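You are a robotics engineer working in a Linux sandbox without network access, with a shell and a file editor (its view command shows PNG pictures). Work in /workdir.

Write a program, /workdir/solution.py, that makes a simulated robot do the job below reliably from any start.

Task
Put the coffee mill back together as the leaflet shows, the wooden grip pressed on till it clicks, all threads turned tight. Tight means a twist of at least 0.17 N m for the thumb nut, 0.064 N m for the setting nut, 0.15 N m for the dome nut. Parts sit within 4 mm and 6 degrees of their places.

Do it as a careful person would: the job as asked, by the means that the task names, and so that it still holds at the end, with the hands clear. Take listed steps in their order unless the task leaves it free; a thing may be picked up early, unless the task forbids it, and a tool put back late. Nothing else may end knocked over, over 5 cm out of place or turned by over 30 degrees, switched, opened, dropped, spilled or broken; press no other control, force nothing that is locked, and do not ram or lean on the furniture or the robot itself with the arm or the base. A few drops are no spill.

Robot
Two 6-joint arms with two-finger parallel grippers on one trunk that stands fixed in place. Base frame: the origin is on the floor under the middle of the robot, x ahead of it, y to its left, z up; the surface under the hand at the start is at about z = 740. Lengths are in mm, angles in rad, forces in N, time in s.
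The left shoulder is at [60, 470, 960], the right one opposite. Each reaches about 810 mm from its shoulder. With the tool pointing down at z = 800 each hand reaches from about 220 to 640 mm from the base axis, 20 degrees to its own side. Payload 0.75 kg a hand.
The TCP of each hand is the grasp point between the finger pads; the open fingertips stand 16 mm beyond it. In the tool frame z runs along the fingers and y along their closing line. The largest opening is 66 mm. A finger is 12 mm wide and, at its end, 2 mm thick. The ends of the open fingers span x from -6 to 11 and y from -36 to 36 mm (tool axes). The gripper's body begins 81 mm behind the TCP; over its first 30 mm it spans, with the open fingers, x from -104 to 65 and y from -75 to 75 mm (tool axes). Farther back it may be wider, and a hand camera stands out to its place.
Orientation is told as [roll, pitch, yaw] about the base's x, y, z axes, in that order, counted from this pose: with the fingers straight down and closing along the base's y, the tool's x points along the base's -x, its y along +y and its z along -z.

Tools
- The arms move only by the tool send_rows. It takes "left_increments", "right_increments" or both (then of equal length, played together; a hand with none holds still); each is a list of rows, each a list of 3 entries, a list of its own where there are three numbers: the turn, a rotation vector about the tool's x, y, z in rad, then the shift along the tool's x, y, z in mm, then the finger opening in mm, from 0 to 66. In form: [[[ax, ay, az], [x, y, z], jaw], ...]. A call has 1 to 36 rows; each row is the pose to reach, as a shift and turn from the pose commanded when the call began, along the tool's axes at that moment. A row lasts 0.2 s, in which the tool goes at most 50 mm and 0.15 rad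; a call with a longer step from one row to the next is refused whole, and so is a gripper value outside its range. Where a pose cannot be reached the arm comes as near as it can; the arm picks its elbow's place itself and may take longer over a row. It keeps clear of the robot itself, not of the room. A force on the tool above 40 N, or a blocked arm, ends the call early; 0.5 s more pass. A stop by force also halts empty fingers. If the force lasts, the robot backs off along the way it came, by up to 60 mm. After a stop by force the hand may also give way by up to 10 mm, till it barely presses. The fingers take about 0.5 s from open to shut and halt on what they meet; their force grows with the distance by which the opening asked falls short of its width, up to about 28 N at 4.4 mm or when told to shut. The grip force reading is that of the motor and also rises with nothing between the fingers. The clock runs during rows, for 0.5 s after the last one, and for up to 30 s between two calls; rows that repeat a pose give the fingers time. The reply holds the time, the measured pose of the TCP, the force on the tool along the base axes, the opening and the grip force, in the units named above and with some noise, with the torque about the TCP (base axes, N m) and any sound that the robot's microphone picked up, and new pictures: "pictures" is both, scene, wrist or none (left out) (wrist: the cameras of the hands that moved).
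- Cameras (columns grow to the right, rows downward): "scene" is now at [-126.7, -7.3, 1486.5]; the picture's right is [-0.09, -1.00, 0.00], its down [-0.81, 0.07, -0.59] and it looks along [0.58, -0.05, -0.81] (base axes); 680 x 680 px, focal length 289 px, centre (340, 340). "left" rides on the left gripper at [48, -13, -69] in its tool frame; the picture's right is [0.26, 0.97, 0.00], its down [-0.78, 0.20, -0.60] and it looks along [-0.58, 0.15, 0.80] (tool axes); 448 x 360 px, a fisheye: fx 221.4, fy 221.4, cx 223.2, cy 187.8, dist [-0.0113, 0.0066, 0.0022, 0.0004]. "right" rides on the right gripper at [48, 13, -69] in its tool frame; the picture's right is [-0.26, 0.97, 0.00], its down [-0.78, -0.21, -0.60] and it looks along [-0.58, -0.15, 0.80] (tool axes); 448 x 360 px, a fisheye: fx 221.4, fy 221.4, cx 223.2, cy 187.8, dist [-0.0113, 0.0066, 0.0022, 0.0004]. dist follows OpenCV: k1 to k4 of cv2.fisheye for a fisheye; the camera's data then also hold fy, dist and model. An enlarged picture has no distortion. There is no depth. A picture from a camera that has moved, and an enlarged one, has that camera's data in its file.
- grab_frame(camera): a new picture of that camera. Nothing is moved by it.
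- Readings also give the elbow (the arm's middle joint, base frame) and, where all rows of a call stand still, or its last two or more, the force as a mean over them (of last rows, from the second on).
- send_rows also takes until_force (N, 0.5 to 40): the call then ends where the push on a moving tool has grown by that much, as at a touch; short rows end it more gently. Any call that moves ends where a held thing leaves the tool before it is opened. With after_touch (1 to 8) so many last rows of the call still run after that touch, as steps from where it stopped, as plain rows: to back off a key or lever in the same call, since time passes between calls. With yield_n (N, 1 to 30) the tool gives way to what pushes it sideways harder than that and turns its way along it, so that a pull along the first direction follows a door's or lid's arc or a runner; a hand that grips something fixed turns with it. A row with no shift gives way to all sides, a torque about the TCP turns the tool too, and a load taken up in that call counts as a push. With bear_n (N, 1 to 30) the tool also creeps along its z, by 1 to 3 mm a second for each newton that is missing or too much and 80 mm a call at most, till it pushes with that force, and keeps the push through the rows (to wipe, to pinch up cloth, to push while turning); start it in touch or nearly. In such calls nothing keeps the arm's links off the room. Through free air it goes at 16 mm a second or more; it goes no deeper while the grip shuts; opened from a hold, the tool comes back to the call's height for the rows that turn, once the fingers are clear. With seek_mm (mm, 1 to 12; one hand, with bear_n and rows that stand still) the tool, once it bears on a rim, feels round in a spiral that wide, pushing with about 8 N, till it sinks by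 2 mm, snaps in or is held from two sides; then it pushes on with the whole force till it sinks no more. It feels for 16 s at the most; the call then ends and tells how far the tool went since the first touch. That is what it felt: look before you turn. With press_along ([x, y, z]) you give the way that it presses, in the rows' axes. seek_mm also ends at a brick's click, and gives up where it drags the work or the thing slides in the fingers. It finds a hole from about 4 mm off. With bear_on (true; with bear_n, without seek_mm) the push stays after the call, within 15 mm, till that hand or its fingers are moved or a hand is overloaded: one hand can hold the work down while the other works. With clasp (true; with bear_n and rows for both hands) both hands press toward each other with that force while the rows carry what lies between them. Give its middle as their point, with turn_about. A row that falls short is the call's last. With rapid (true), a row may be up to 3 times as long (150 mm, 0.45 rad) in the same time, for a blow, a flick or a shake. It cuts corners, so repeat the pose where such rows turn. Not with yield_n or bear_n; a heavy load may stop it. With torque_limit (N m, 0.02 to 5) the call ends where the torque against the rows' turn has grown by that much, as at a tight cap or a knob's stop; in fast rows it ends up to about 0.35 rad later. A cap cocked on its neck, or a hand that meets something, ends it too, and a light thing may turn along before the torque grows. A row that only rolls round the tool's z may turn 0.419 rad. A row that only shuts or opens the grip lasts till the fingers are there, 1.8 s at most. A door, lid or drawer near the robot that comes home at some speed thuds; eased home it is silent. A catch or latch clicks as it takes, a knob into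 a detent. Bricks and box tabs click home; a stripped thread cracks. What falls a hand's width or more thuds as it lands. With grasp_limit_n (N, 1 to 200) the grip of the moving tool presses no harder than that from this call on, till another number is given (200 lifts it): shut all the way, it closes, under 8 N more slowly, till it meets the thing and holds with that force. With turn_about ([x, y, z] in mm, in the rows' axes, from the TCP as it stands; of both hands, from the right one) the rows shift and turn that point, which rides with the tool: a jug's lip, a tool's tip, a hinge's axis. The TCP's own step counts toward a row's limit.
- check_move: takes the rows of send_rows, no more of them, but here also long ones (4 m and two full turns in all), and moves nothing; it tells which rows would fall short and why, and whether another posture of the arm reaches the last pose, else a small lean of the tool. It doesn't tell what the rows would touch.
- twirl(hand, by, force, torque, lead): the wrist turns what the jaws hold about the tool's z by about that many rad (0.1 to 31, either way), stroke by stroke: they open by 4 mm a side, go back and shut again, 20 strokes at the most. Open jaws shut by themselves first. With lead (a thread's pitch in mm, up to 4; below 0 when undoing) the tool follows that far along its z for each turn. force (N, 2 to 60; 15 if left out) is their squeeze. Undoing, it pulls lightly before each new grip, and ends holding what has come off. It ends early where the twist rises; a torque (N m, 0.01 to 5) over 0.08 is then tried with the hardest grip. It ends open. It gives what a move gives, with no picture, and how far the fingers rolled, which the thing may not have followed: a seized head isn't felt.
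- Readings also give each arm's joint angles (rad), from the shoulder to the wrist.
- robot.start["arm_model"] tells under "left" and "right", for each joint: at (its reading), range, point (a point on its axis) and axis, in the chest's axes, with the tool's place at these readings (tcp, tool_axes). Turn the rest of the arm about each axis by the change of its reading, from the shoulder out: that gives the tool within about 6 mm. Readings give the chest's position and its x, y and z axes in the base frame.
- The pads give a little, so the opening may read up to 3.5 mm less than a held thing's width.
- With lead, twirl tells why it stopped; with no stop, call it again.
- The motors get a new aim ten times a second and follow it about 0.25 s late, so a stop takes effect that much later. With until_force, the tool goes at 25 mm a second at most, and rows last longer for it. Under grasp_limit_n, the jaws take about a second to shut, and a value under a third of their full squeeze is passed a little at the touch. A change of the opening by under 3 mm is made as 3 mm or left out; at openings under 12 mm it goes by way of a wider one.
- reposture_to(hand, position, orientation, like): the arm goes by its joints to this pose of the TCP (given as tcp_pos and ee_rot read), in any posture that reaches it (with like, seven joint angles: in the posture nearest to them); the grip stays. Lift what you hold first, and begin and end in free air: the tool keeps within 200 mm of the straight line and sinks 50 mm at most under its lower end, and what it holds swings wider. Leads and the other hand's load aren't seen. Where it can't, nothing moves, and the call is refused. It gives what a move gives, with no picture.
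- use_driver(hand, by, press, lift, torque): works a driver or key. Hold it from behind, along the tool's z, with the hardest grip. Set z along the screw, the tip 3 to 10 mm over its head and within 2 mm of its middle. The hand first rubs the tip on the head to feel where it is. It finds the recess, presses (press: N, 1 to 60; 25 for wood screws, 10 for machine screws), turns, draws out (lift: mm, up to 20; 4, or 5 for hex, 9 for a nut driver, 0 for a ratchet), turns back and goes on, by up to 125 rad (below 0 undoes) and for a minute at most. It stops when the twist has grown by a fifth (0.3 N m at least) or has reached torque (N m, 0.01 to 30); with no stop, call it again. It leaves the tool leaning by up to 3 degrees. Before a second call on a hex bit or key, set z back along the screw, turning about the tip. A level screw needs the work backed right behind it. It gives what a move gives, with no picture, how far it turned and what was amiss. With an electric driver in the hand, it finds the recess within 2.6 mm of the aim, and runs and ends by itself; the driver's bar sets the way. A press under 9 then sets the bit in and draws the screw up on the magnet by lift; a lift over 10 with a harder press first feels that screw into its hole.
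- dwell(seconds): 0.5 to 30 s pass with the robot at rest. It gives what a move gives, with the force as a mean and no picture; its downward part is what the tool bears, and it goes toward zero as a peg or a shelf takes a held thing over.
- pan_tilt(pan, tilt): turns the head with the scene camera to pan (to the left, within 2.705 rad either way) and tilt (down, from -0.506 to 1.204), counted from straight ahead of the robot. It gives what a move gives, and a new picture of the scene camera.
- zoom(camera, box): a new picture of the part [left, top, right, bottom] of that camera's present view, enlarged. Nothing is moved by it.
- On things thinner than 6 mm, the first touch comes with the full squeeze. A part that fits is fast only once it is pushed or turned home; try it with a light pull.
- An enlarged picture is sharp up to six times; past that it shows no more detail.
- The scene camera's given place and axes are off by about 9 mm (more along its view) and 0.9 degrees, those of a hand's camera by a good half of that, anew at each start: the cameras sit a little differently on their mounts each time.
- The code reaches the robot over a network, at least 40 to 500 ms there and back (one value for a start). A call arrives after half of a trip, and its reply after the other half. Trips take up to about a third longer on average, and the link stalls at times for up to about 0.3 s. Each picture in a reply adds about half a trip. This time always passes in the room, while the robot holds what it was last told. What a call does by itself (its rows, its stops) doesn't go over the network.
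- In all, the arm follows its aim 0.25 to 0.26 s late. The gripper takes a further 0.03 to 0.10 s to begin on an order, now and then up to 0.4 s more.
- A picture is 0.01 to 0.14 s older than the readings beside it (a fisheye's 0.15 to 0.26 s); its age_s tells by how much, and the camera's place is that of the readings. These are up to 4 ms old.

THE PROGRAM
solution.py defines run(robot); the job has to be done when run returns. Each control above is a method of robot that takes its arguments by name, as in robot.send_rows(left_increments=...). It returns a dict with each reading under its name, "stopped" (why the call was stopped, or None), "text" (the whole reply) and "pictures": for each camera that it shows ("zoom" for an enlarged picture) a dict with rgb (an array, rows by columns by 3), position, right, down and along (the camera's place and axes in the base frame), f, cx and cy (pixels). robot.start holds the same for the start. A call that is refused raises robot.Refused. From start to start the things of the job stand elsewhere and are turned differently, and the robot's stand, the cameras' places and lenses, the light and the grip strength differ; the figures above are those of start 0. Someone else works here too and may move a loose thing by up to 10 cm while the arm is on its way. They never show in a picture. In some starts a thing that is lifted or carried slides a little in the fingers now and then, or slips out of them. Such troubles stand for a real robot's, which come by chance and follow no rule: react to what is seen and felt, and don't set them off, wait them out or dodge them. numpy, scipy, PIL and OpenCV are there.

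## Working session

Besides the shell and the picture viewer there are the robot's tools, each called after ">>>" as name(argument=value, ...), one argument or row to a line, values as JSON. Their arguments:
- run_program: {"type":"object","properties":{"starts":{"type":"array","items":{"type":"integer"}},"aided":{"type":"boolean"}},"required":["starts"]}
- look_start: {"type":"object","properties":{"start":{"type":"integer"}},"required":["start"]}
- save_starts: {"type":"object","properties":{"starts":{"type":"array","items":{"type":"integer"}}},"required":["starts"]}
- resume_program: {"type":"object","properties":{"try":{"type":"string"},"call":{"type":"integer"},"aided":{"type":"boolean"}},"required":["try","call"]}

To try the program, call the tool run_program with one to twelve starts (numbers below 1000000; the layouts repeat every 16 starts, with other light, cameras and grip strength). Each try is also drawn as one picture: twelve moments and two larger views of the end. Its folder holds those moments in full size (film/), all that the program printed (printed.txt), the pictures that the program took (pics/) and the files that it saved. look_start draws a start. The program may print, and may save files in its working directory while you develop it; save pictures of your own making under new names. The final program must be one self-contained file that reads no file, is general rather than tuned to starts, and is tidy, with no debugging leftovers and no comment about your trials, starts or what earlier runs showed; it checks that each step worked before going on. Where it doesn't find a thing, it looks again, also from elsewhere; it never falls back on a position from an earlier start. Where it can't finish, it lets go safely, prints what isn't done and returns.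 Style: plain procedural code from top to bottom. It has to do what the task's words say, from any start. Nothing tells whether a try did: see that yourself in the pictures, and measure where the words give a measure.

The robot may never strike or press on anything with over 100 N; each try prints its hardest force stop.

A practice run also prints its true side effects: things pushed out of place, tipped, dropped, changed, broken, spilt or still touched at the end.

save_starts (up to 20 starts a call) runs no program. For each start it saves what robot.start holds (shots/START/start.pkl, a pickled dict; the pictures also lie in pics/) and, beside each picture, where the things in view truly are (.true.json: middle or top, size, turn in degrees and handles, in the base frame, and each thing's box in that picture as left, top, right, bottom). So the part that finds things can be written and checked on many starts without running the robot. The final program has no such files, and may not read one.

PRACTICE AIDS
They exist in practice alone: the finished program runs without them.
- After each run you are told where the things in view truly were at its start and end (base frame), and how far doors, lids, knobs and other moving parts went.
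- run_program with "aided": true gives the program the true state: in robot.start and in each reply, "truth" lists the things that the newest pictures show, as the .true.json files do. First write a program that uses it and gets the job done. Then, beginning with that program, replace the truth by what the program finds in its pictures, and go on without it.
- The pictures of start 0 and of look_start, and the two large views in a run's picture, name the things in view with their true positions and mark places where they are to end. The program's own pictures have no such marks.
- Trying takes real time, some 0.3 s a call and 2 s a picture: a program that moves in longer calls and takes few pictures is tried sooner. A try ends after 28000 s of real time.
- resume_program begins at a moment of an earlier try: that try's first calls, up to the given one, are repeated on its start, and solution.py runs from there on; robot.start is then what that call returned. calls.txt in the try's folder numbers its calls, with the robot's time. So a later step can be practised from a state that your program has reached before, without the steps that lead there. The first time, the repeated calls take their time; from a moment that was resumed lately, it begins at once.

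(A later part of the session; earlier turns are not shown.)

>>> run_program(
  starts=[1,2,3,4,6,7,9,10,14,16,21,24],
  aided=true,
)

```text
start 1: the program ran to its end; ended at 2125 s after 1026 calls; force stops 0; side effects: none; picture: runs/071_start1/film.png
truly, at the start (base frame, mm): mill case middle [631.0, -57.0, 812.0], turned -97.0 degrees; grounds tray middle [433.0, 22.0, 757.0], turned -96.0 degrees; top board middle [702.0, 142.0, 754.0], turned -65.0 degrees; burr ring middle [531.0, -198.0, 752.0], turned -88.0 degrees; burr spindle middle [490.0, -138.0, 797.0], turned -92.0 degrees; red hopper middle [648.0, -217.0, 756.0], turned -101.0 degrees; iron bridge middle [417.0, -140.0, 753.0], turned -99.0 degrees; white spacer middle [492.0, 95.0, 746.0], turned -60.0 degrees; mill crank middle [364.0, -131.0, 761.0], turned -99.0 degrees; brass collar middle [462.0, -251.0, 744.0], turned -98.0 degrees; thumb nut middle [400.0, 142.0, 746.0], turned -90.0 degrees; thumb nut middle [506.0, 246.0, 746.0], turned -57.0 degrees; setting nut middle [610.0, 271.0, 745.0], turned -105.0 degrees; dome nut middle [552.0, -293.0, 749.0], turned -67.0 degrees; wooden grip middle [643.0, -317.0, 759.0], turned -92.0 degrees; bridge rest middle [391.0, -136.0, 745.0], turned -99.0 degrees
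truly, at the end (base frame, mm): mill case middle [257.0, 2.0, 812.0], turned 7.0 degrees; grounds tray middle [258.0, -10.0, 767.0], turned 7.0 degrees; top board middle [257.0, 3.0, 829.0], turned 6.0 degrees; burr ring middle [257.0, 4.0, 825.0], turned -138.0 degrees; burr spindle middle [257.0, 4.0, 867.0], turned -66.0 degrees; red hopper middle [258.0, 3.0, 849.0], turned -10.0 degrees; iron bridge middle [257.0, 3.0, 868.0], turned 6.0 degrees; white spacer middle [269.0, 5.0, 877.0], turned -102.0 degrees; mill crank middle [363.0, -138.0, 761.0], turned -100.0 degrees; brass collar middle [462.0, -251.0, 744.0], turned -98.0 degrees; thumb nut middle [307.0, 8.0, 883.0], turned 6.0 degrees; thumb nut middle [207.0, -4.0, 883.0], turned -53.0 degrees; setting nut middle [610.0, 271.0, 745.0], turned -105.0 degrees; dome nut middle [552.0, -293.0, 749.0], turned -67.0 degrees; wooden grip middle [643.0, -317.0, 759.0], turned -92.0 degrees; blue xylophone bar middle [445.0, 440.0, 745.0], turned -92.0 degrees
board far 30 up 44 -> [55.  7. 85.] tilt 35 y -6 found z827 ok mis1
ring far 45 up 39 -> [ 27. -30. 104.] tilt 0 y 2 found z847 ok mis0
spindle far 3 up 35 -> [ 18.   2. 127.] tilt 24 y 1 inplace ok mis0
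hopper far 3 up 91 -> [ -5. -11. 112.] tilt 7 y 1 found z854 ok mis0
bridge far 60 up 37 -> [153. -84.   3.] tilt 180 y 155 found z743 ok mis0
thumb far 45 up 37 -> [194.  65.   5.] tilt 180 y -19 found z747 ok mis0
spacer far 15 up 28 -> [  9.   3. 138.] tilt 0 y 27 LOST calls 1026 cpu 314 MB 339

start 2: the program ran to its end; ended at 1755 s after 936 calls; force stops 0; side effects: none; picture: runs/071_start2/film.png
truly, at the start (base frame, mm): mill case middle [613.0, -54.0, 812.0], turned -96.0 degrees; grounds tray middle [397.0, 10.0, 757.0], turned -90.0 degrees; top board middle [652.0, 161.0, 754.0], turned -74.0 degrees; burr ring middle [575.0, -182.0, 752.0], turned -120.0 degrees; burr spindle middle [554.0, -264.0, 797.0], turned -82.0 degrees; red hopper middle [676.0, -207.0, 756.0], turned -84.0 degrees; iron bridge middle [498.0, -115.0, 753.0], turned -96.0 degrees; white spacer middle [551.0, 168.0, 746.0], turned -92.0 degrees; mill crank middle [444.0, -109.0, 761.0], turned -96.0 degrees; brass collar middle [466.0, -366.0, 744.0], turned -89.0 degrees; thumb nut middle [426.0, 77.0, 746.0], turned -59.0 degrees; thumb nut middle [331.0, 108.0, 746.0], turned -122.0 degrees; setting nut middle [552.0, 274.0, 745.0], turned -106.0 degrees; dome nut middle [445.0, -201.0, 749.0], turned -108.0 degrees; wooden grip middle [578.0, -352.0, 759.0], turned -110.0 degrees; bridge rest middle [471.0, -112.0, 745.0], turned -96.0 degrees
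truly, at the end (base frame, mm): mill case middle [263.0, 13.0, 812.0], turned 4.0 degrees; grounds tray middle [263.0, 1.0, 767.0], turned 4.0 degrees; top board middle [264.0, 12.0, 829.0], turned 4.0 degrees; burr ring middle [264.0, 13.0, 825.0], turned -148.0 degrees; burr spindle middle [264.0, 14.0, 867.0], turned -24.0 degrees; red hopper middle [264.0, 14.0, 849.0], turned 13.0 degrees; iron bridge middle [264.0, 13.0, 868.0], turned -177.0 degrees; mill crank middle [453.0, -137.0, 761.0], turned -83.0 degrees; brass collar middle [466.0, -366.0, 744.0], turned -89.0 degrees; thumb nut middle [213.0, 11.0, 883.0], turned -56.0 degrees; thumb nut middle [313.0, 17.0, 883.0], turned 34.0 degrees; setting nut middle [264.0, 14.0, 896.0], turned -69.0 degrees; dome nut middle [445.0, -201.0, 749.0], turned -108.0 degrees; wooden grip middle [578.0, -352.0, 759.0], turned -110.0 degrees; bridge rest middle [474.0, -109.0, 745.0], turned -96.0 degrees
board far 30 up 36 -> [  8.   7. 117.] tilt 41 y -11 found z860 ok mis0
ring far 30 up 48 -> [ 18. -28. 105.] tilt 0 y -29 found z849 ok mis0
spindle far 3 up 20 -> [  1.   1. 127.] tilt 0 y 17 inplace ok mis0
hopper far 3 up 98 -> [ -1.  -1. 108.] tilt 0 y 9 inplace ok mis0
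bridge far 15 up 28 -> [ 163. -164.   17.] tilt 13 y 124 found z756 ok mis0
thumb far 8 up 18 -> [164.  64.   6.] tilt 0 y -63 found z753 ok mis0
spacer far 60 up 33 -> [196. 305.   3.] tilt 180 y 18 found z745 ok mis0
setting far 3 up 20 -> [49. 57. 96.] tilt 0 y -32 found z840 ok mis0
calls 936 cpu 216 MB 326

start 3: the program ran to its end; ended at 3159 s after 1246 calls; force stops 0; side effects: none; picture: runs/071_start3/film.png
truly, at the start (base frame, mm): mill case middle [645.0, -58.0, 812.0], turned -100.0 degrees; grounds tray middle [484.0, 92.0, 757.0], turned -81.0 degrees; top board middle [660.0, 106.0, 754.0], turned -85.0 degrees; burr ring middle [574.0, -189.0, 752.0], turned -89.0 degrees; burr spindle middle [578.0, -248.0, 797.0], turned -74.0 degrees; red hopper middle [672.0, -227.0, 756.0], turned -94.0 degrees; iron bridge middle [492.0, -149.0, 753.0], turned -62.0 degrees; white spacer middle [524.0, 161.0, 746.0], turned -100.0 degrees; mill crank middle [444.0, -173.0, 761.0], turned -62.0 degrees; brass collar middle [414.0, -328.0, 744.0], turned -66.0 degrees; thumb nut middle [588.0, 244.0, 746.0], turned -98.0 degrees; thumb nut middle [429.0, 261.0, 746.0], turned -58.0 degrees; setting nut middle [526.0, 248.0, 745.0], turned -71.0 degrees; dome nut middle [568.0, -348.0, 749.0], turned -77.0 degrees; wooden grip middle [577.0, -299.0, 759.0], turned -69.0 degrees; bridge rest middle [468.0, -161.0, 745.0], turned -62.0 degrees
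truly, at the end (base frame, mm): mill case middle [296.0, 4.0, 812.0], turned 6.0 degrees; grounds tray middle [298.0, -9.0, 767.0], turned 6.0 degrees; top board middle [298.0, 3.0, 829.0], turned 6.0 degrees; burr ring middle [300.0, 1.0, 825.0], turned -9.0 degrees; burr spindle middle [298.0, 2.0, 867.0], turned -61.0 degrees; red hopper middle [301.0, 1.0, 849.0], turned -36.0 degrees; iron bridge middle [297.0, 3.0, 868.0], turned 6.0 degrees; white spacer middle [298.0, 2.0, 877.0], turned -93.0 degrees; mill crank middle [444.0, -173.0, 761.0], turned -62.0 degrees; brass collar middle [414.0, -328.0, 744.0], turned -66.0 degrees; thumb nut middle [247.0, -2.0, 883.0], turned -114.0 degrees; thumb nut middle [346.0, 9.0, 883.0], turned 166.0 degrees; setting nut middle [299.0, 19.0, 854.0], turned 13.0 degrees; dome nut middle [568.0, -348.0, 749.0], turned -77.0 degrees; wooden grip middle [577.0, -299.0, 759.0], turned -69.0 degrees; bridge rest middle [468.0, -161.0, 745.0], turned -62.0 degrees
board far 60 up 31 -> [61. 12. 87.] tilt 38 y -4 found z826 ok mis0
ring far 8 up 23 -> [ 12.  -8. 106.] tilt 0 y 2 found z847 ok mis0
spindle far 3 up 28 -> [-13.  -1. 129.] tilt 21 y 5 found z848 ok mis0
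hopper far 45 up 119 -> [ 52.  22. 111.] tilt 8 y 6 found z852 ok mis0
bridge far 45 up 28 -> [  67. -124.    3.] tilt 180 y 16 found z741 ok mis0
thumb far 15 up 30 -> [173. 178.   8.] tilt 0 y -75 found z748 ok mis0
spacer far 15 up 28 -> [ 20.  -1. 137.] tilt 0 y -9 found z878 ok mis1
setting far 15 up 28 -> [ 12.  12. 114.] tilt 90 y 123 found z854 FAIL setting nut mis6
calls 1246 cpu 378 MB 341

start 4: the program ran to its end; ended at 384 s after 178 calls; force stops 0; side effects: none; picture: runs/071_start4/film.png
truly, at the start (base frame, mm): mill case middle [645.0, -56.0, 812.0], turned -79.0 degrees; grounds tray middle [451.0, 58.0, 757.0], turned -60.0 degrees; top board middle [705.0, 136.0, 754.0], turned -94.0 degrees; burr ring middle [482.0, -67.0, 752.0], turned -74.0 degrees; burr spindle middle [568.0, -271.0, 797.0], turned -84.0 degrees; red hopper middle [657.0, -211.0, 756.0], turned -65.0 degrees; iron bridge middle [448.0, -215.0, 753.0], turned -123.0 degrees; white spacer middle [502.0, 156.0, 746.0], turned -85.0 degrees; mill crank middle [402.0, -185.0, 761.0], turned -123.0 degrees; brass collar middle [465.0, -308.0, 744.0], turned -78.0 degrees; thumb nut middle [545.0, 232.0, 746.0], turned -67.0 degrees; thumb nut middle [446.0, 259.0, 746.0], turned -91.0 degrees; setting nut middle [595.0, 153.0, 745.0], turned -96.0 degrees; dome nut middle [627.0, -378.0, 749.0], turned -73.0 degrees; wooden grip middle [695.0, -347.0, 759.0], turned -81.0 degrees; bridge rest middle [425.0, -201.0, 745.0], turned -123.0 degrees
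truly, at the end (base frame, mm): mill case middle [262.0, 1.0, 812.0], turned 1.0 degrees; grounds tray middle [451.0, 58.0, 757.0], turned -60.0 degrees; top board middle [270.0, 0.0, 888.0], turned -179.0 degrees; burr ring middle [482.0, -67.0, 752.0], turned -74.0 degrees; burr spindle middle [568.0, -271.0, 797.0], turned -84.0 degrees; red hopper middle [657.0, -211.0, 756.0], turned -65.0 degrees; iron bridge middle [448.0, -215.0, 753.0], turned -123.0 degrees; white spacer middle [502.0, 156.0, 746.0], turned -85.0 degrees; mill crank middle [402.0, -185.0, 761.0], turned -123.0 degrees; brass collar middle [465.0, -308.0, 744.0], turned -78.0 degrees; thumb nut middle [545.0, 232.0, 746.0], turned -67.0 degrees; thumb nut middle [446.0, 259.0, 746.0], turned -91.0 degrees; setting nut middle [595.0, 153.0, 745.0], turned -96.0 degrees; dome nut middle [627.0, -378.0, 749.0], turned -73.0 degrees; wooden grip middle [695.0, -347.0, 759.0], turned -81.0 degrees; blue xylophone bar middle [445.0, 440.0, 745.0], turned -92.0 degrees
Setback: the mill is not where it was.
Setback: the mill is not where it was.
board far 8 up 28 -> [  6.  -0. 148.] tilt 0 y 0 found z888 FAIL top board mis8
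calls 178 cpu 52 MB 286

start 6: the program ran to its end; ended at 897 s after 404 calls; force stops 0; side effects: none; picture: runs/071_start6/film.png
truly, at the start (base frame, mm): mill case middle [658.0, -57.0, 812.0], turned -92.0 degrees; grounds tray middle [462.0, 29.0, 757.0], turned -84.0 degrees; top board middle [692.0, 156.0, 754.0], turned -88.0 degrees; burr ring middle [538.0, -196.0, 752.0], turned -70.0 degrees; burr spindle middle [521.0, -269.0, 797.0], turned -58.0 degrees; red hopper middle [641.0, -196.0, 756.0], turned -77.0 degrees; iron bridge middle [427.0, -162.0, 753.0], turned -56.0 degrees; white spacer middle [459.0, 127.0, 746.0], turned -79.0 degrees; mill crank middle [382.0, -192.0, 761.0], turned -56.0 degrees; brass collar middle [564.0, -404.0, 744.0], turned -124.0 degrees; thumb nut middle [396.0, 98.0, 746.0], turned -122.0 degrees; thumb nut middle [550.0, 247.0, 746.0], turned -84.0 degrees; setting nut middle [591.0, 182.0, 745.0], turned -74.0 degrees; dome nut middle [518.0, -325.0, 749.0], turned -59.0 degrees; wooden grip middle [653.0, -345.0, 759.0], turned -81.0 degrees; bridge rest middle [405.0, -177.0, 745.0], turned -56.0 degrees
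truly, at the end (base frame, mm): mill case middle [261.0, 4.0, 812.0], turned 5.0 degrees; grounds tray middle [262.0, -8.0, 767.0], turned 5.0 degrees; top board middle [262.0, 3.0, 829.0], turned -175.0 degrees; burr ring middle [256.0, 3.0, 837.0], turned -52.0 degrees; burr spindle middle [521.0, -269.0, 797.0], turned -58.0 degrees; red hopper middle [641.0, -196.0, 756.0], turned -77.0 degrees; iron bridge middle [427.0, -162.0, 753.0], turned -56.0 degrees; white spacer middle [459.0, 127.0, 746.0], turned -79.0 degrees; mill crank middle [382.0, -192.0, 761.0], turned -56.0 degrees; brass collar middle [564.0, -404.0, 744.0], turned -124.0 degrees; thumb nut middle [396.0, 98.0, 746.0], turned -122.0 degrees; thumb nut middle [550.0, 247.0, 746.0], turned -84.0 degrees; setting nut middle [591.0, 182.0, 745.0], turned -74.0 degrees; dome nut middle [518.0, -325.0, 749.0], turned -59.0 degrees; wooden grip middle [653.0, -345.0, 759.0], turned -81.0 degrees; blue xylophone bar middle [445.0, 440.0, 745.0], turned -92.0 degrees
board far 8 up 21 -> [   4. -120.    9.] tilt 5 y 0 found z749 ok mis0
ring far 3 up 28 -> [-8. -1. 96.] tilt 42 y 18 LOST calls 404 cpu 135 MB 317

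start 7: the program ran to its end; ended at 598 s after 247 calls; force stops 0; side effects: none; picture: runs/071_start7/film.png
truly, at the start (base frame, mm): mill case middle [647.0, -65.0, 812.0], turned -94.0 degrees; grounds tray middle [426.0, -20.0, 757.0], turned -82.0 degrees; top board middle [679.0, 136.0, 754.0], turned -60.0 degrees; burr ring middle [541.0, -180.0, 752.0], turned -93.0 degrees; burr spindle middle [586.0, -254.0, 797.0], turned -100.0 degrees; red hopper middle [672.0, -222.0, 756.0], turned -74.0 degrees; iron bridge middle [459.0, -195.0, 753.0], turned -81.0 degrees; white spacer middle [536.0, 55.0, 746.0], turned -104.0 degrees; mill crank middle [406.0, -202.0, 761.0], turned -81.0 degrees; brass collar middle [546.0, -251.0, 744.0], turned -87.0 degrees; thumb nut middle [565.0, 256.0, 746.0], turned -85.0 degrees; thumb nut middle [328.0, 146.0, 746.0], turned -54.0 degrees; setting nut middle [557.0, 146.0, 745.0], turned -108.0 degrees; dome nut middle [551.0, -338.0, 749.0], turned -80.0 degrees; wooden grip middle [704.0, -336.0, 759.0], turned -85.0 degrees; bridge rest middle [433.0, -199.0, 745.0], turned -81.0 degrees
truly, at the end (base frame, mm): mill case middle [261.0, 0.0, 812.0], turned 1.0 degrees; grounds tray middle [475.0, -60.0, 757.0], turned -90.0 degrees; top board middle [268.0, -1.0, 888.0], turned -179.0 degrees; burr ring middle [540.0, -191.0, 752.0], turned -103.0 degrees; burr spindle middle [586.0, -254.0, 797.0], turned -100.0 degrees; red hopper middle [672.0, -222.0, 756.0], turned -74.0 degrees; iron bridge middle [459.0, -195.0, 753.0], turned -81.0 degrees; white spacer middle [536.0, 55.0, 746.0], turned -104.0 degrees; mill crank middle [406.0, -202.0, 761.0], turned -81.0 degrees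; brass collar middle [546.0, -251.0, 744.0], turned -87.0 degrees; thumb nut middle [565.0, 256.0, 746.0], turned -85.0 degrees; thumb nut middle [328.0, 146.0, 746.0], turned -54.0 degrees; setting nut middle [557.0, 146.0, 745.0], turned -108.0 degrees; dome nut middle [551.0, -338.0, 749.0], turned -80.0 degrees; wooden grip middle [704.0, -336.0, 759.0], turned -85.0 degrees; blue xylophone bar middle [445.0, 440.0, 745.0], turned -92.0 degrees
Setback: the mill is not where it was.
Setback: the mill is not where it was.
board far 8 up 22 -> [  4.   0. 147.] tilt 0 y -0 found z889 FAIL top board mis8
calls 247 cpu 83 MB 286

start 9: the program ran to its end; ended at 634 s after 429 calls; force stops 0; side effects: none; picture: runs/071_start9/film.png
truly, at the start (base frame, mm): mill case middle [648.0, -47.0, 812.0], turned -96.0 degrees; grounds tray middle [482.0, 36.0, 757.0], turned -108.0 degrees; top board middle [643.0, 123.0, 754.0], turned -80.0 degrees; burr ring middle [573.0, -170.0, 752.0], turned -111.0 degrees; burr spindle middle [566.0, -247.0, 797.0], turned -126.0 degrees; red hopper middle [679.0, -197.0, 756.0], turned -91.0 degrees; iron bridge middle [411.0, -118.0, 753.0], turned -78.0 degrees; white spacer middle [441.0, 122.0, 746.0], turned -88.0 degrees; mill crank middle [358.0, -128.0, 761.0], turned -78.0 degrees; brass collar middle [517.0, -272.0, 744.0], turned -97.0 degrees; thumb nut middle [371.0, 39.0, 746.0], turned -59.0 degrees; thumb nut middle [438.0, 173.0, 746.0], turned -93.0 degrees; setting nut middle [540.0, 234.0, 745.0], turned -55.0 degrees; dome nut middle [446.0, -229.0, 749.0], turned -98.0 degrees; wooden grip middle [543.0, -333.0, 759.0], turned -68.0 degrees; red wound bobbin middle [390.0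, -810.0, 746.0], turned -90.0 degrees
truly, at the end (base frame, mm): mill case middle [263.0, 15.0, 812.0], turned 6.0 degrees; grounds tray middle [482.0, 36.0, 757.0], turned -108.0 degrees; top board middle [301.0, 28.0, 829.0], turned -174.0 degrees; burr ring middle [573.0, -175.0, 752.0], turned -103.0 degrees; burr spindle middle [566.0, -247.0, 797.0], turned -126.0 degrees; red hopper middle [679.0, -197.0, 756.0], turned -91.0 degrees; iron bridge middle [411.0, -118.0, 753.0], turned -78.0 degrees; white spacer middle [441.0, 122.0, 746.0], turned -88.0 degrees; mill crank middle [358.0, -128.0, 761.0], turned -78.0 degrees; brass collar middle [517.0, -272.0, 744.0], turned -97.0 degrees; thumb nut middle [363.0, 176.0, 746.0], turned -104.0 degrees; thumb nut middle [438.0, 173.0, 746.0], turned -93.0 degrees; setting nut middle [540.0, 234.0, 745.0], turned -55.0 degrees; dome nut middle [446.0, -229.0, 749.0], turned -98.0 degrees; wooden grip middle [543.0, -333.0, 759.0], turned -68.0 degrees; blue xylophone bar middle [445.0, 440.0, 745.0], turned -92.0 degrees
board far 45 up 44 -> [39. 18. 91.] tilt 0 y 0 found z829 FAIL top board mis6
calls 429 cpu 60 MB 286

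start 10: the program ran to its end; ended at 2803 s after 1029 calls; force stops 1, the hardest at 40 N; side effects: mill board rest tipped; mill spindle is still touched; picture: runs/071_start10/film.png
truly, at the start (base frame, mm): mill case middle [625.0, -56.0, 812.0], turned -96.0 degrees; grounds tray middle [400.0, -29.0, 757.0], turned -77.0 degrees; top board middle [680.0, 160.0, 754.0], turned -70.0 degrees; burr ring middle [573.0, -211.0, 752.0], turned -76.0 degrees; burr spindle middle [502.0, -219.0, 797.0], turned -106.0 degrees; red hopper middle [669.0, -239.0, 756.0], turned -92.0 degrees; iron bridge middle [422.0, -189.0, 753.0], turned -115.0 degrees; white spacer middle [483.0, 168.0, 746.0], turned -109.0 degrees; mill crank middle [374.0, -165.0, 761.0], turned -115.0 degrees; brass collar middle [482.0, -323.0, 744.0], turned -109.0 degrees; thumb nut middle [477.0, 92.0, 746.0], turned -67.0 degrees; thumb nut middle [466.0, 263.0, 746.0], turned -88.0 degrees; setting nut middle [533.0, 255.0, 745.0], turned -84.0 degrees; dome nut middle [605.0, -363.0, 749.0], turned -63.0 degrees; wooden grip middle [658.0, -339.0, 759.0], turned -89.0 degrees; bridge rest middle [398.0, -177.0, 745.0], turned -115.0 degrees
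truly, at the end (base frame, mm): mill case middle [257.0, -15.0, 812.0], turned 0.0 degrees; grounds tray middle [257.0, -28.0, 767.0], turned 0.0 degrees; top board middle [258.0, -16.0, 829.0], turned 180.0 degrees; burr ring middle [258.0, -16.0, 825.0], turned -172.0 degrees; burr spindle middle [174.0, 26.0, 842.0], turned 66.0 degrees; red hopper middle [669.0, -239.0, 756.0], turned -92.0 degrees; iron bridge middle [422.0, -189.0, 753.0], turned -115.0 degrees; white spacer middle [483.0, 168.0, 746.0], turned -109.0 degrees; mill crank middle [374.0, -165.0, 761.0], turned -115.0 degrees; brass collar middle [482.0, -323.0, 744.0], turned -109.0 degrees; thumb nut middle [478.0, 91.0, 746.0], turned -65.0 degrees; thumb nut middle [466.0, 263.0, 746.0], turned -88.0 degrees; setting nut middle [533.0, 255.0, 745.0], turned -84.0 degrees; dome nut middle [605.0, -363.0, 749.0], turned -63.0 degrees; wooden grip middle [658.0, -339.0, 759.0], turned -89.0 degrees; blue xylophone bar middle [445.0, 440.0, 745.0], turned -92.0 degrees
board far 45 up 40 -> [40. 14. 88.] tilt 0 y -0 found z829 ok mis2
ring far 30 up 51 -> [ 22. -20. 104.] tilt 0 y 14 found z846 ok mis0
spindle far 15 up 30 -> [-90.  29. 101.] tilt 96 y 128 found z768 FAIL spindle mis8
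calls 1029 cpu 559 MB 373

start 14: the program ran to its end; ended at 2438 s after 1630 calls; force stops 0; side effects: none; picture: runs/071_start14/film.png
truly, at the start (base frame, mm): mill case middle [652.0, -39.0, 812.0], turned -86.0 degrees; grounds tray middle [498.0, 39.0, 757.0], turned -84.0 degrees; top board middle [696.0, 151.0, 754.0], turned -122.0 degrees; burr ring middle [572.0, -187.0, 752.0], turned -92.0 degrees; burr spindle middle [527.0, -268.0, 797.0], turned -115.0 degrees; red hopper middle [665.0, -229.0, 756.0], turned -104.0 degrees; iron bridge middle [500.0, -144.0, 753.0], turned -93.0 degrees; white spacer middle [388.0, 99.0, 746.0], turned -64.0 degrees; mill crank middle [446.0, -140.0, 761.0], turned -93.0 degrees; brass collar middle [466.0, -351.0, 744.0], turned -92.0 degrees; thumb nut middle [537.0, 115.0, 746.0], turned -123.0 degrees; thumb nut middle [461.0, 175.0, 746.0], turned -103.0 degrees; setting nut middle [531.0, 252.0, 745.0], turned -112.0 degrees; dome nut middle [578.0, -332.0, 749.0], turned -126.0 degrees; wooden grip middle [705.0, -348.0, 759.0], turned -76.0 degrees; bridge rest middle [473.0, -143.0, 745.0], turned -93.0 degrees
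truly, at the end (base frame, mm): mill case middle [271.0, 3.0, 812.0], turned -1.0 degrees; grounds tray middle [271.0, -10.0, 767.0], turned -1.0 degrees; top board middle [271.0, 1.0, 829.0], turned 179.0 degrees; burr ring middle [272.0, 0.0, 825.0], turned -81.0 degrees; burr spindle middle [273.0, 1.0, 867.0], turned -86.0 degrees; red hopper middle [271.0, -1.0, 849.0], turned -12.0 degrees; iron bridge middle [272.0, 2.0, 868.0], turned 179.0 degrees; mill crank middle [446.0, -140.0, 761.0], turned -93.0 degrees; brass collar middle [466.0, -351.0, 744.0], turned -92.0 degrees; thumb nut middle [321.0, 1.0, 883.0], turned 150.0 degrees; thumb nut middle [221.0, 4.0, 883.0], turned -117.0 degrees; setting nut middle [273.0, 1.0, 896.0], turned 34.0 degrees; dome nut middle [578.0, -332.0, 749.0], turned -126.0 degrees; wooden grip middle [705.0, -348.0, 759.0], turned -76.0 degrees; bridge rest middle [473.0, -143.0, 745.0], turned -93.0 degrees
board far 45 up 48 -> [49.  4. 88.] tilt 0 y -0 found z829 ok mis0
ring far 15 up 30 -> [ 15. -13. 105.] tilt 0 y -2 found z848 ok mis0
spindle far 60 up 55 -> [ 45. -41. 150.] tilt 0 y -24 found z871 ok mis0
hopper far 15 up 100 -> [ 10. -21. 111.] tilt 7 y -13 found z855 ok mis0
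bridge far 15 up 28 -> [  75. -155.    1.] tilt 0 y 25 found z743 ok mis2
thumb far 3 up 29 -> [196. 173.   5.] tilt 0 y -43 found z749 ok mis0
spacer far 30 up 48 -> [ 53. 210.   5.] tilt 90 y -174 found z750 ok mis2
setting far 8 up 33 -> [181. 176.   4.] tilt 180 y 176 found z745 ok mis0
calls 1630 cpu 261 MB 338

start 16: the program ran to its end; ended at 954 s after 300 calls; force stops 0; side effects: none; picture: runs/071_start16/film.png
truly, at the start (base frame, mm): mill case middle [587.0, -48.0, 812.0], turned -91.0 degrees; grounds tray middle [486.0, 79.0, 757.0], turned -75.0 degrees; top board middle [671.0, 154.0, 754.0], turned -108.0 degrees; burr ring middle [544.0, -182.0, 752.0], turned -63.0 degrees; burr spindle middle [472.0, -231.0, 797.0], turned -118.0 degrees; red hopper middle [645.0, -235.0, 756.0], turned -97.0 degrees; iron bridge middle [391.0, -112.0, 753.0], turned -98.0 degrees; white spacer middle [524.0, 191.0, 746.0], turned -58.0 degrees; mill crank middle [338.0, -104.0, 761.0], turned -98.0 degrees; brass collar middle [510.0, -338.0, 744.0], turned -81.0 degrees; thumb nut middle [385.0, 69.0, 746.0], turned -109.0 degrees; thumb nut middle [412.0, 189.0, 746.0], turned -99.0 degrees; setting nut middle [578.0, 271.0, 745.0], turned -91.0 degrees; dome nut middle [566.0, -308.0, 749.0], turned -69.0 degrees; wooden grip middle [619.0, -355.0, 759.0], turned -96.0 degrees; bridge rest middle [364.0, -108.0, 745.0], turned -98.0 degrees
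truly, at the end (base frame, mm): mill case middle [256.0, 43.0, 812.0], turned 8.0 degrees; grounds tray middle [486.0, 79.0, 757.0], turned -75.0 degrees; top board middle [332.0, -22.0, 796.0], turned -150.0 degrees; burr ring middle [544.0, -182.0, 752.0], turned -63.0 degrees; burr spindle middle [472.0, -231.0, 797.0], turned -118.0 degrees; red hopper middle [645.0, -235.0, 756.0], turned -97.0 degrees; iron bridge middle [391.0, -112.0, 753.0], turned -98.0 degrees; white spacer middle [524.0, 191.0, 746.0], turned -58.0 degrees; mill crank middle [338.0, -106.0, 761.0], turned -99.0 degrees; brass collar middle [510.0, -338.0, 744.0], turned -81.0 degrees; thumb nut middle [385.0, 69.0, 746.0], turned -109.0 degrees; thumb nut middle [412.0, 189.0, 746.0], turned -99.0 degrees; setting nut middle [578.0, 271.0, 745.0], turned -91.0 degrees; dome nut middle [566.0, -308.0, 749.0], turned -69.0 degrees; wooden grip middle [619.0, -355.0, 759.0], turned -96.0 degrees; blue xylophone bar middle [445.0, 440.0, 745.0], turned -92.0 degrees
board far 30 up 51 -> [  2.   4. 119.] tilt 40 y -11 found z858 FAIL top board mis4
calls 300 cpu 173 MB 286

start 21: the program ran to its end; ended at 356 s after 179 calls; force stops 0; side effects: none; picture: runs/071_start21/film.png
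truly, at the start (base frame, mm): mill case middle [639.0, -63.0, 812.0], turned -84.0 degrees; grounds tray middle [435.0, 67.0, 757.0], turned -114.0 degrees; top board middle [674.0, 114.0, 754.0], turned -96.0 degrees; burr ring middle [577.0, -184.0, 752.0], turned -90.0 degrees; burr spindle middle [479.0, -234.0, 797.0], turned -106.0 degrees; red hopper middle [667.0, -211.0, 756.0], turned -86.0 degrees; iron bridge middle [491.0, -119.0, 753.0], turned -108.0 degrees; white spacer middle [574.0, 79.0, 746.0], turned -97.0 degrees; mill crank middle [439.0, -102.0, 761.0], turned -108.0 degrees; brass collar middle [472.0, -351.0, 744.0], turned -109.0 degrees; thumb nut middle [517.0, 202.0, 746.0], turned -91.0 degrees; thumb nut middle [566.0, 140.0, 746.0], turned -68.0 degrees; setting nut middle [586.0, 274.0, 745.0], turned -104.0 degrees; dome nut middle [548.0, -251.0, 749.0], turned -102.0 degrees; wooden grip middle [589.0, -340.0, 759.0], turned -101.0 degrees; bridge rest middle [465.0, -111.0, 745.0], turned -108.0 degrees
truly, at the end (base frame, mm): mill case middle [263.0, 9.0, 812.0], turned 1.0 degrees; grounds tray middle [435.0, 67.0, 757.0], turned -114.0 degrees; top board middle [272.0, 10.0, 888.0], turned -180.0 degrees; burr ring middle [577.0, -184.0, 752.0], turned -90.0 degrees; burr spindle middle [479.0, -234.0, 797.0], turned -106.0 degrees; red hopper middle [667.0, -211.0, 756.0], turned -86.0 degrees; iron bridge middle [491.0, -119.0, 753.0], turned -108.0 degrees; white spacer middle [574.0, 79.0, 746.0], turned -97.0 degrees; mill crank middle [439.0, -102.0, 761.0], turned -108.0 degrees; brass collar middle [472.0, -351.0, 744.0], turned -109.0 degrees; thumb nut middle [517.0, 202.0, 746.0], turned -91.0 degrees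; thumb nut middle [566.0, 140.0, 746.0], turned -68.0 degrees; setting nut middle [586.0, 274.0, 745.0], turned -104.0 degrees; dome nut middle [548.0, -251.0, 749.0], turned -102.0 degrees; wooden grip middle [589.0, -340.0, 759.0], turned -101.0 degrees; blue xylophone bar middle [445.0, 440.0, 745.0], turned -92.0 degrees
Setback: the mill is not where it was.
Setback: the mill is not where it was.
board far 8 up 31 -> [  8.   8. 148.] tilt 1 y -1 found z887 FAIL top board mis8
calls 179 cpu 52 MB 286

start 24: the program ran to its end; ended at 2272 s after 968 calls; force stops 0; side effects: none; picture: runs/071_start24/film.png
truly, at the start (base frame, mm): mill case middle [578.0, -54.0, 812.0], turned -97.0 degrees; grounds tray middle [472.0, 68.0, 757.0], turned -96.0 degrees; top board middle [646.0, 149.0, 754.0], turned -73.0 degrees; burr ring middle [573.0, -178.0, 752.0], turned -86.0 degrees; burr spindle middle [595.0, -263.0, 797.0], turned -79.0 degrees; red hopper middle [675.0, -202.0, 756.0], turned -89.0 degrees; iron bridge middle [497.0, -220.0, 753.0], turned -112.0 degrees; white spacer middle [472.0, 163.0, 746.0], turned -63.0 degrees; mill crank middle [448.0, -199.0, 761.0], turned -112.0 degrees; brass collar middle [589.0, -382.0, 744.0], turned -82.0 degrees; thumb nut middle [394.0, 150.0, 746.0], turned -121.0 degrees; thumb nut middle [433.0, 222.0, 746.0], turned -109.0 degrees; setting nut middle [610.0, 268.0, 745.0], turned -80.0 degrees; dome nut middle [419.0, -307.0, 749.0], turned -114.0 degrees; wooden grip middle [517.0, -325.0, 759.0], turned -93.0 degrees; bridge rest middle [472.0, -210.0, 745.0], turned -112.0 degrees
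truly, at the end (base frame, mm): mill case middle [266.0, 1.0, 812.0], turned 0.0 degrees; grounds tray middle [266.0, -12.0, 767.0], turned 0.0 degrees; top board middle [265.0, 0.0, 829.0], turned 180.0 degrees; burr ring middle [267.0, -1.0, 825.0], turned -164.0 degrees; burr spindle middle [265.0, -2.0, 867.0], turned -20.0 degrees; red hopper middle [267.0, -2.0, 849.0], turned 17.0 degrees; iron bridge middle [263.0, -20.0, 868.0], turned -178.0 degrees; mill crank middle [448.0, -199.0, 761.0], turned -112.0 degrees; brass collar middle [589.0, -382.0, 744.0], turned -82.0 degrees; thumb nut middle [216.0, 1.0, 883.0], turned -120.0 degrees; thumb nut middle [316.0, 1.0, 883.0], turned 1.0 degrees; setting nut middle [610.0, 268.0, 745.0], turned -80.0 degrees; dome nut middle [419.0, -307.0, 749.0], turned -114.0 degrees; wooden grip middle [517.0, -325.0, 759.0], turned -93.0 degrees; blue xylophone bar middle [445.0, 440.0, 745.0], turned -92.0 degrees; red xylophone bar middle [501.0, 440.0, 745.0], turned -87.0 degrees
board far 3 up 18 -> [ 5.  1. 88.] tilt 0 y -1 inplace ok mis0
ring far 8 up 24 -> [-0.  2. 97.] tilt 28 y 1 found z839 ok mis0
spindle far 60 up 34 -> [ 38. -49. 149.] tilt 0 y 10 found z870 ok mis0
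hopper far 15 up 100 -> [ 10. -20. 112.] tilt 7 y 17 found z853 ok mis0
bridge far 8 up 29 -> [ -2. -22. 127.] tilt 0 y 2 inplace ok mis0
thumb far 60 up 36 -> [ 56.  56. 100.] tilt 0 y -21 found z838 ok mis0
spacer far 45 up 49 -> [ 20. 162.   7.] tilt 0 y -99 found z746 FAIL spacer mis4
calls 968 cpu 308 MB 341
```

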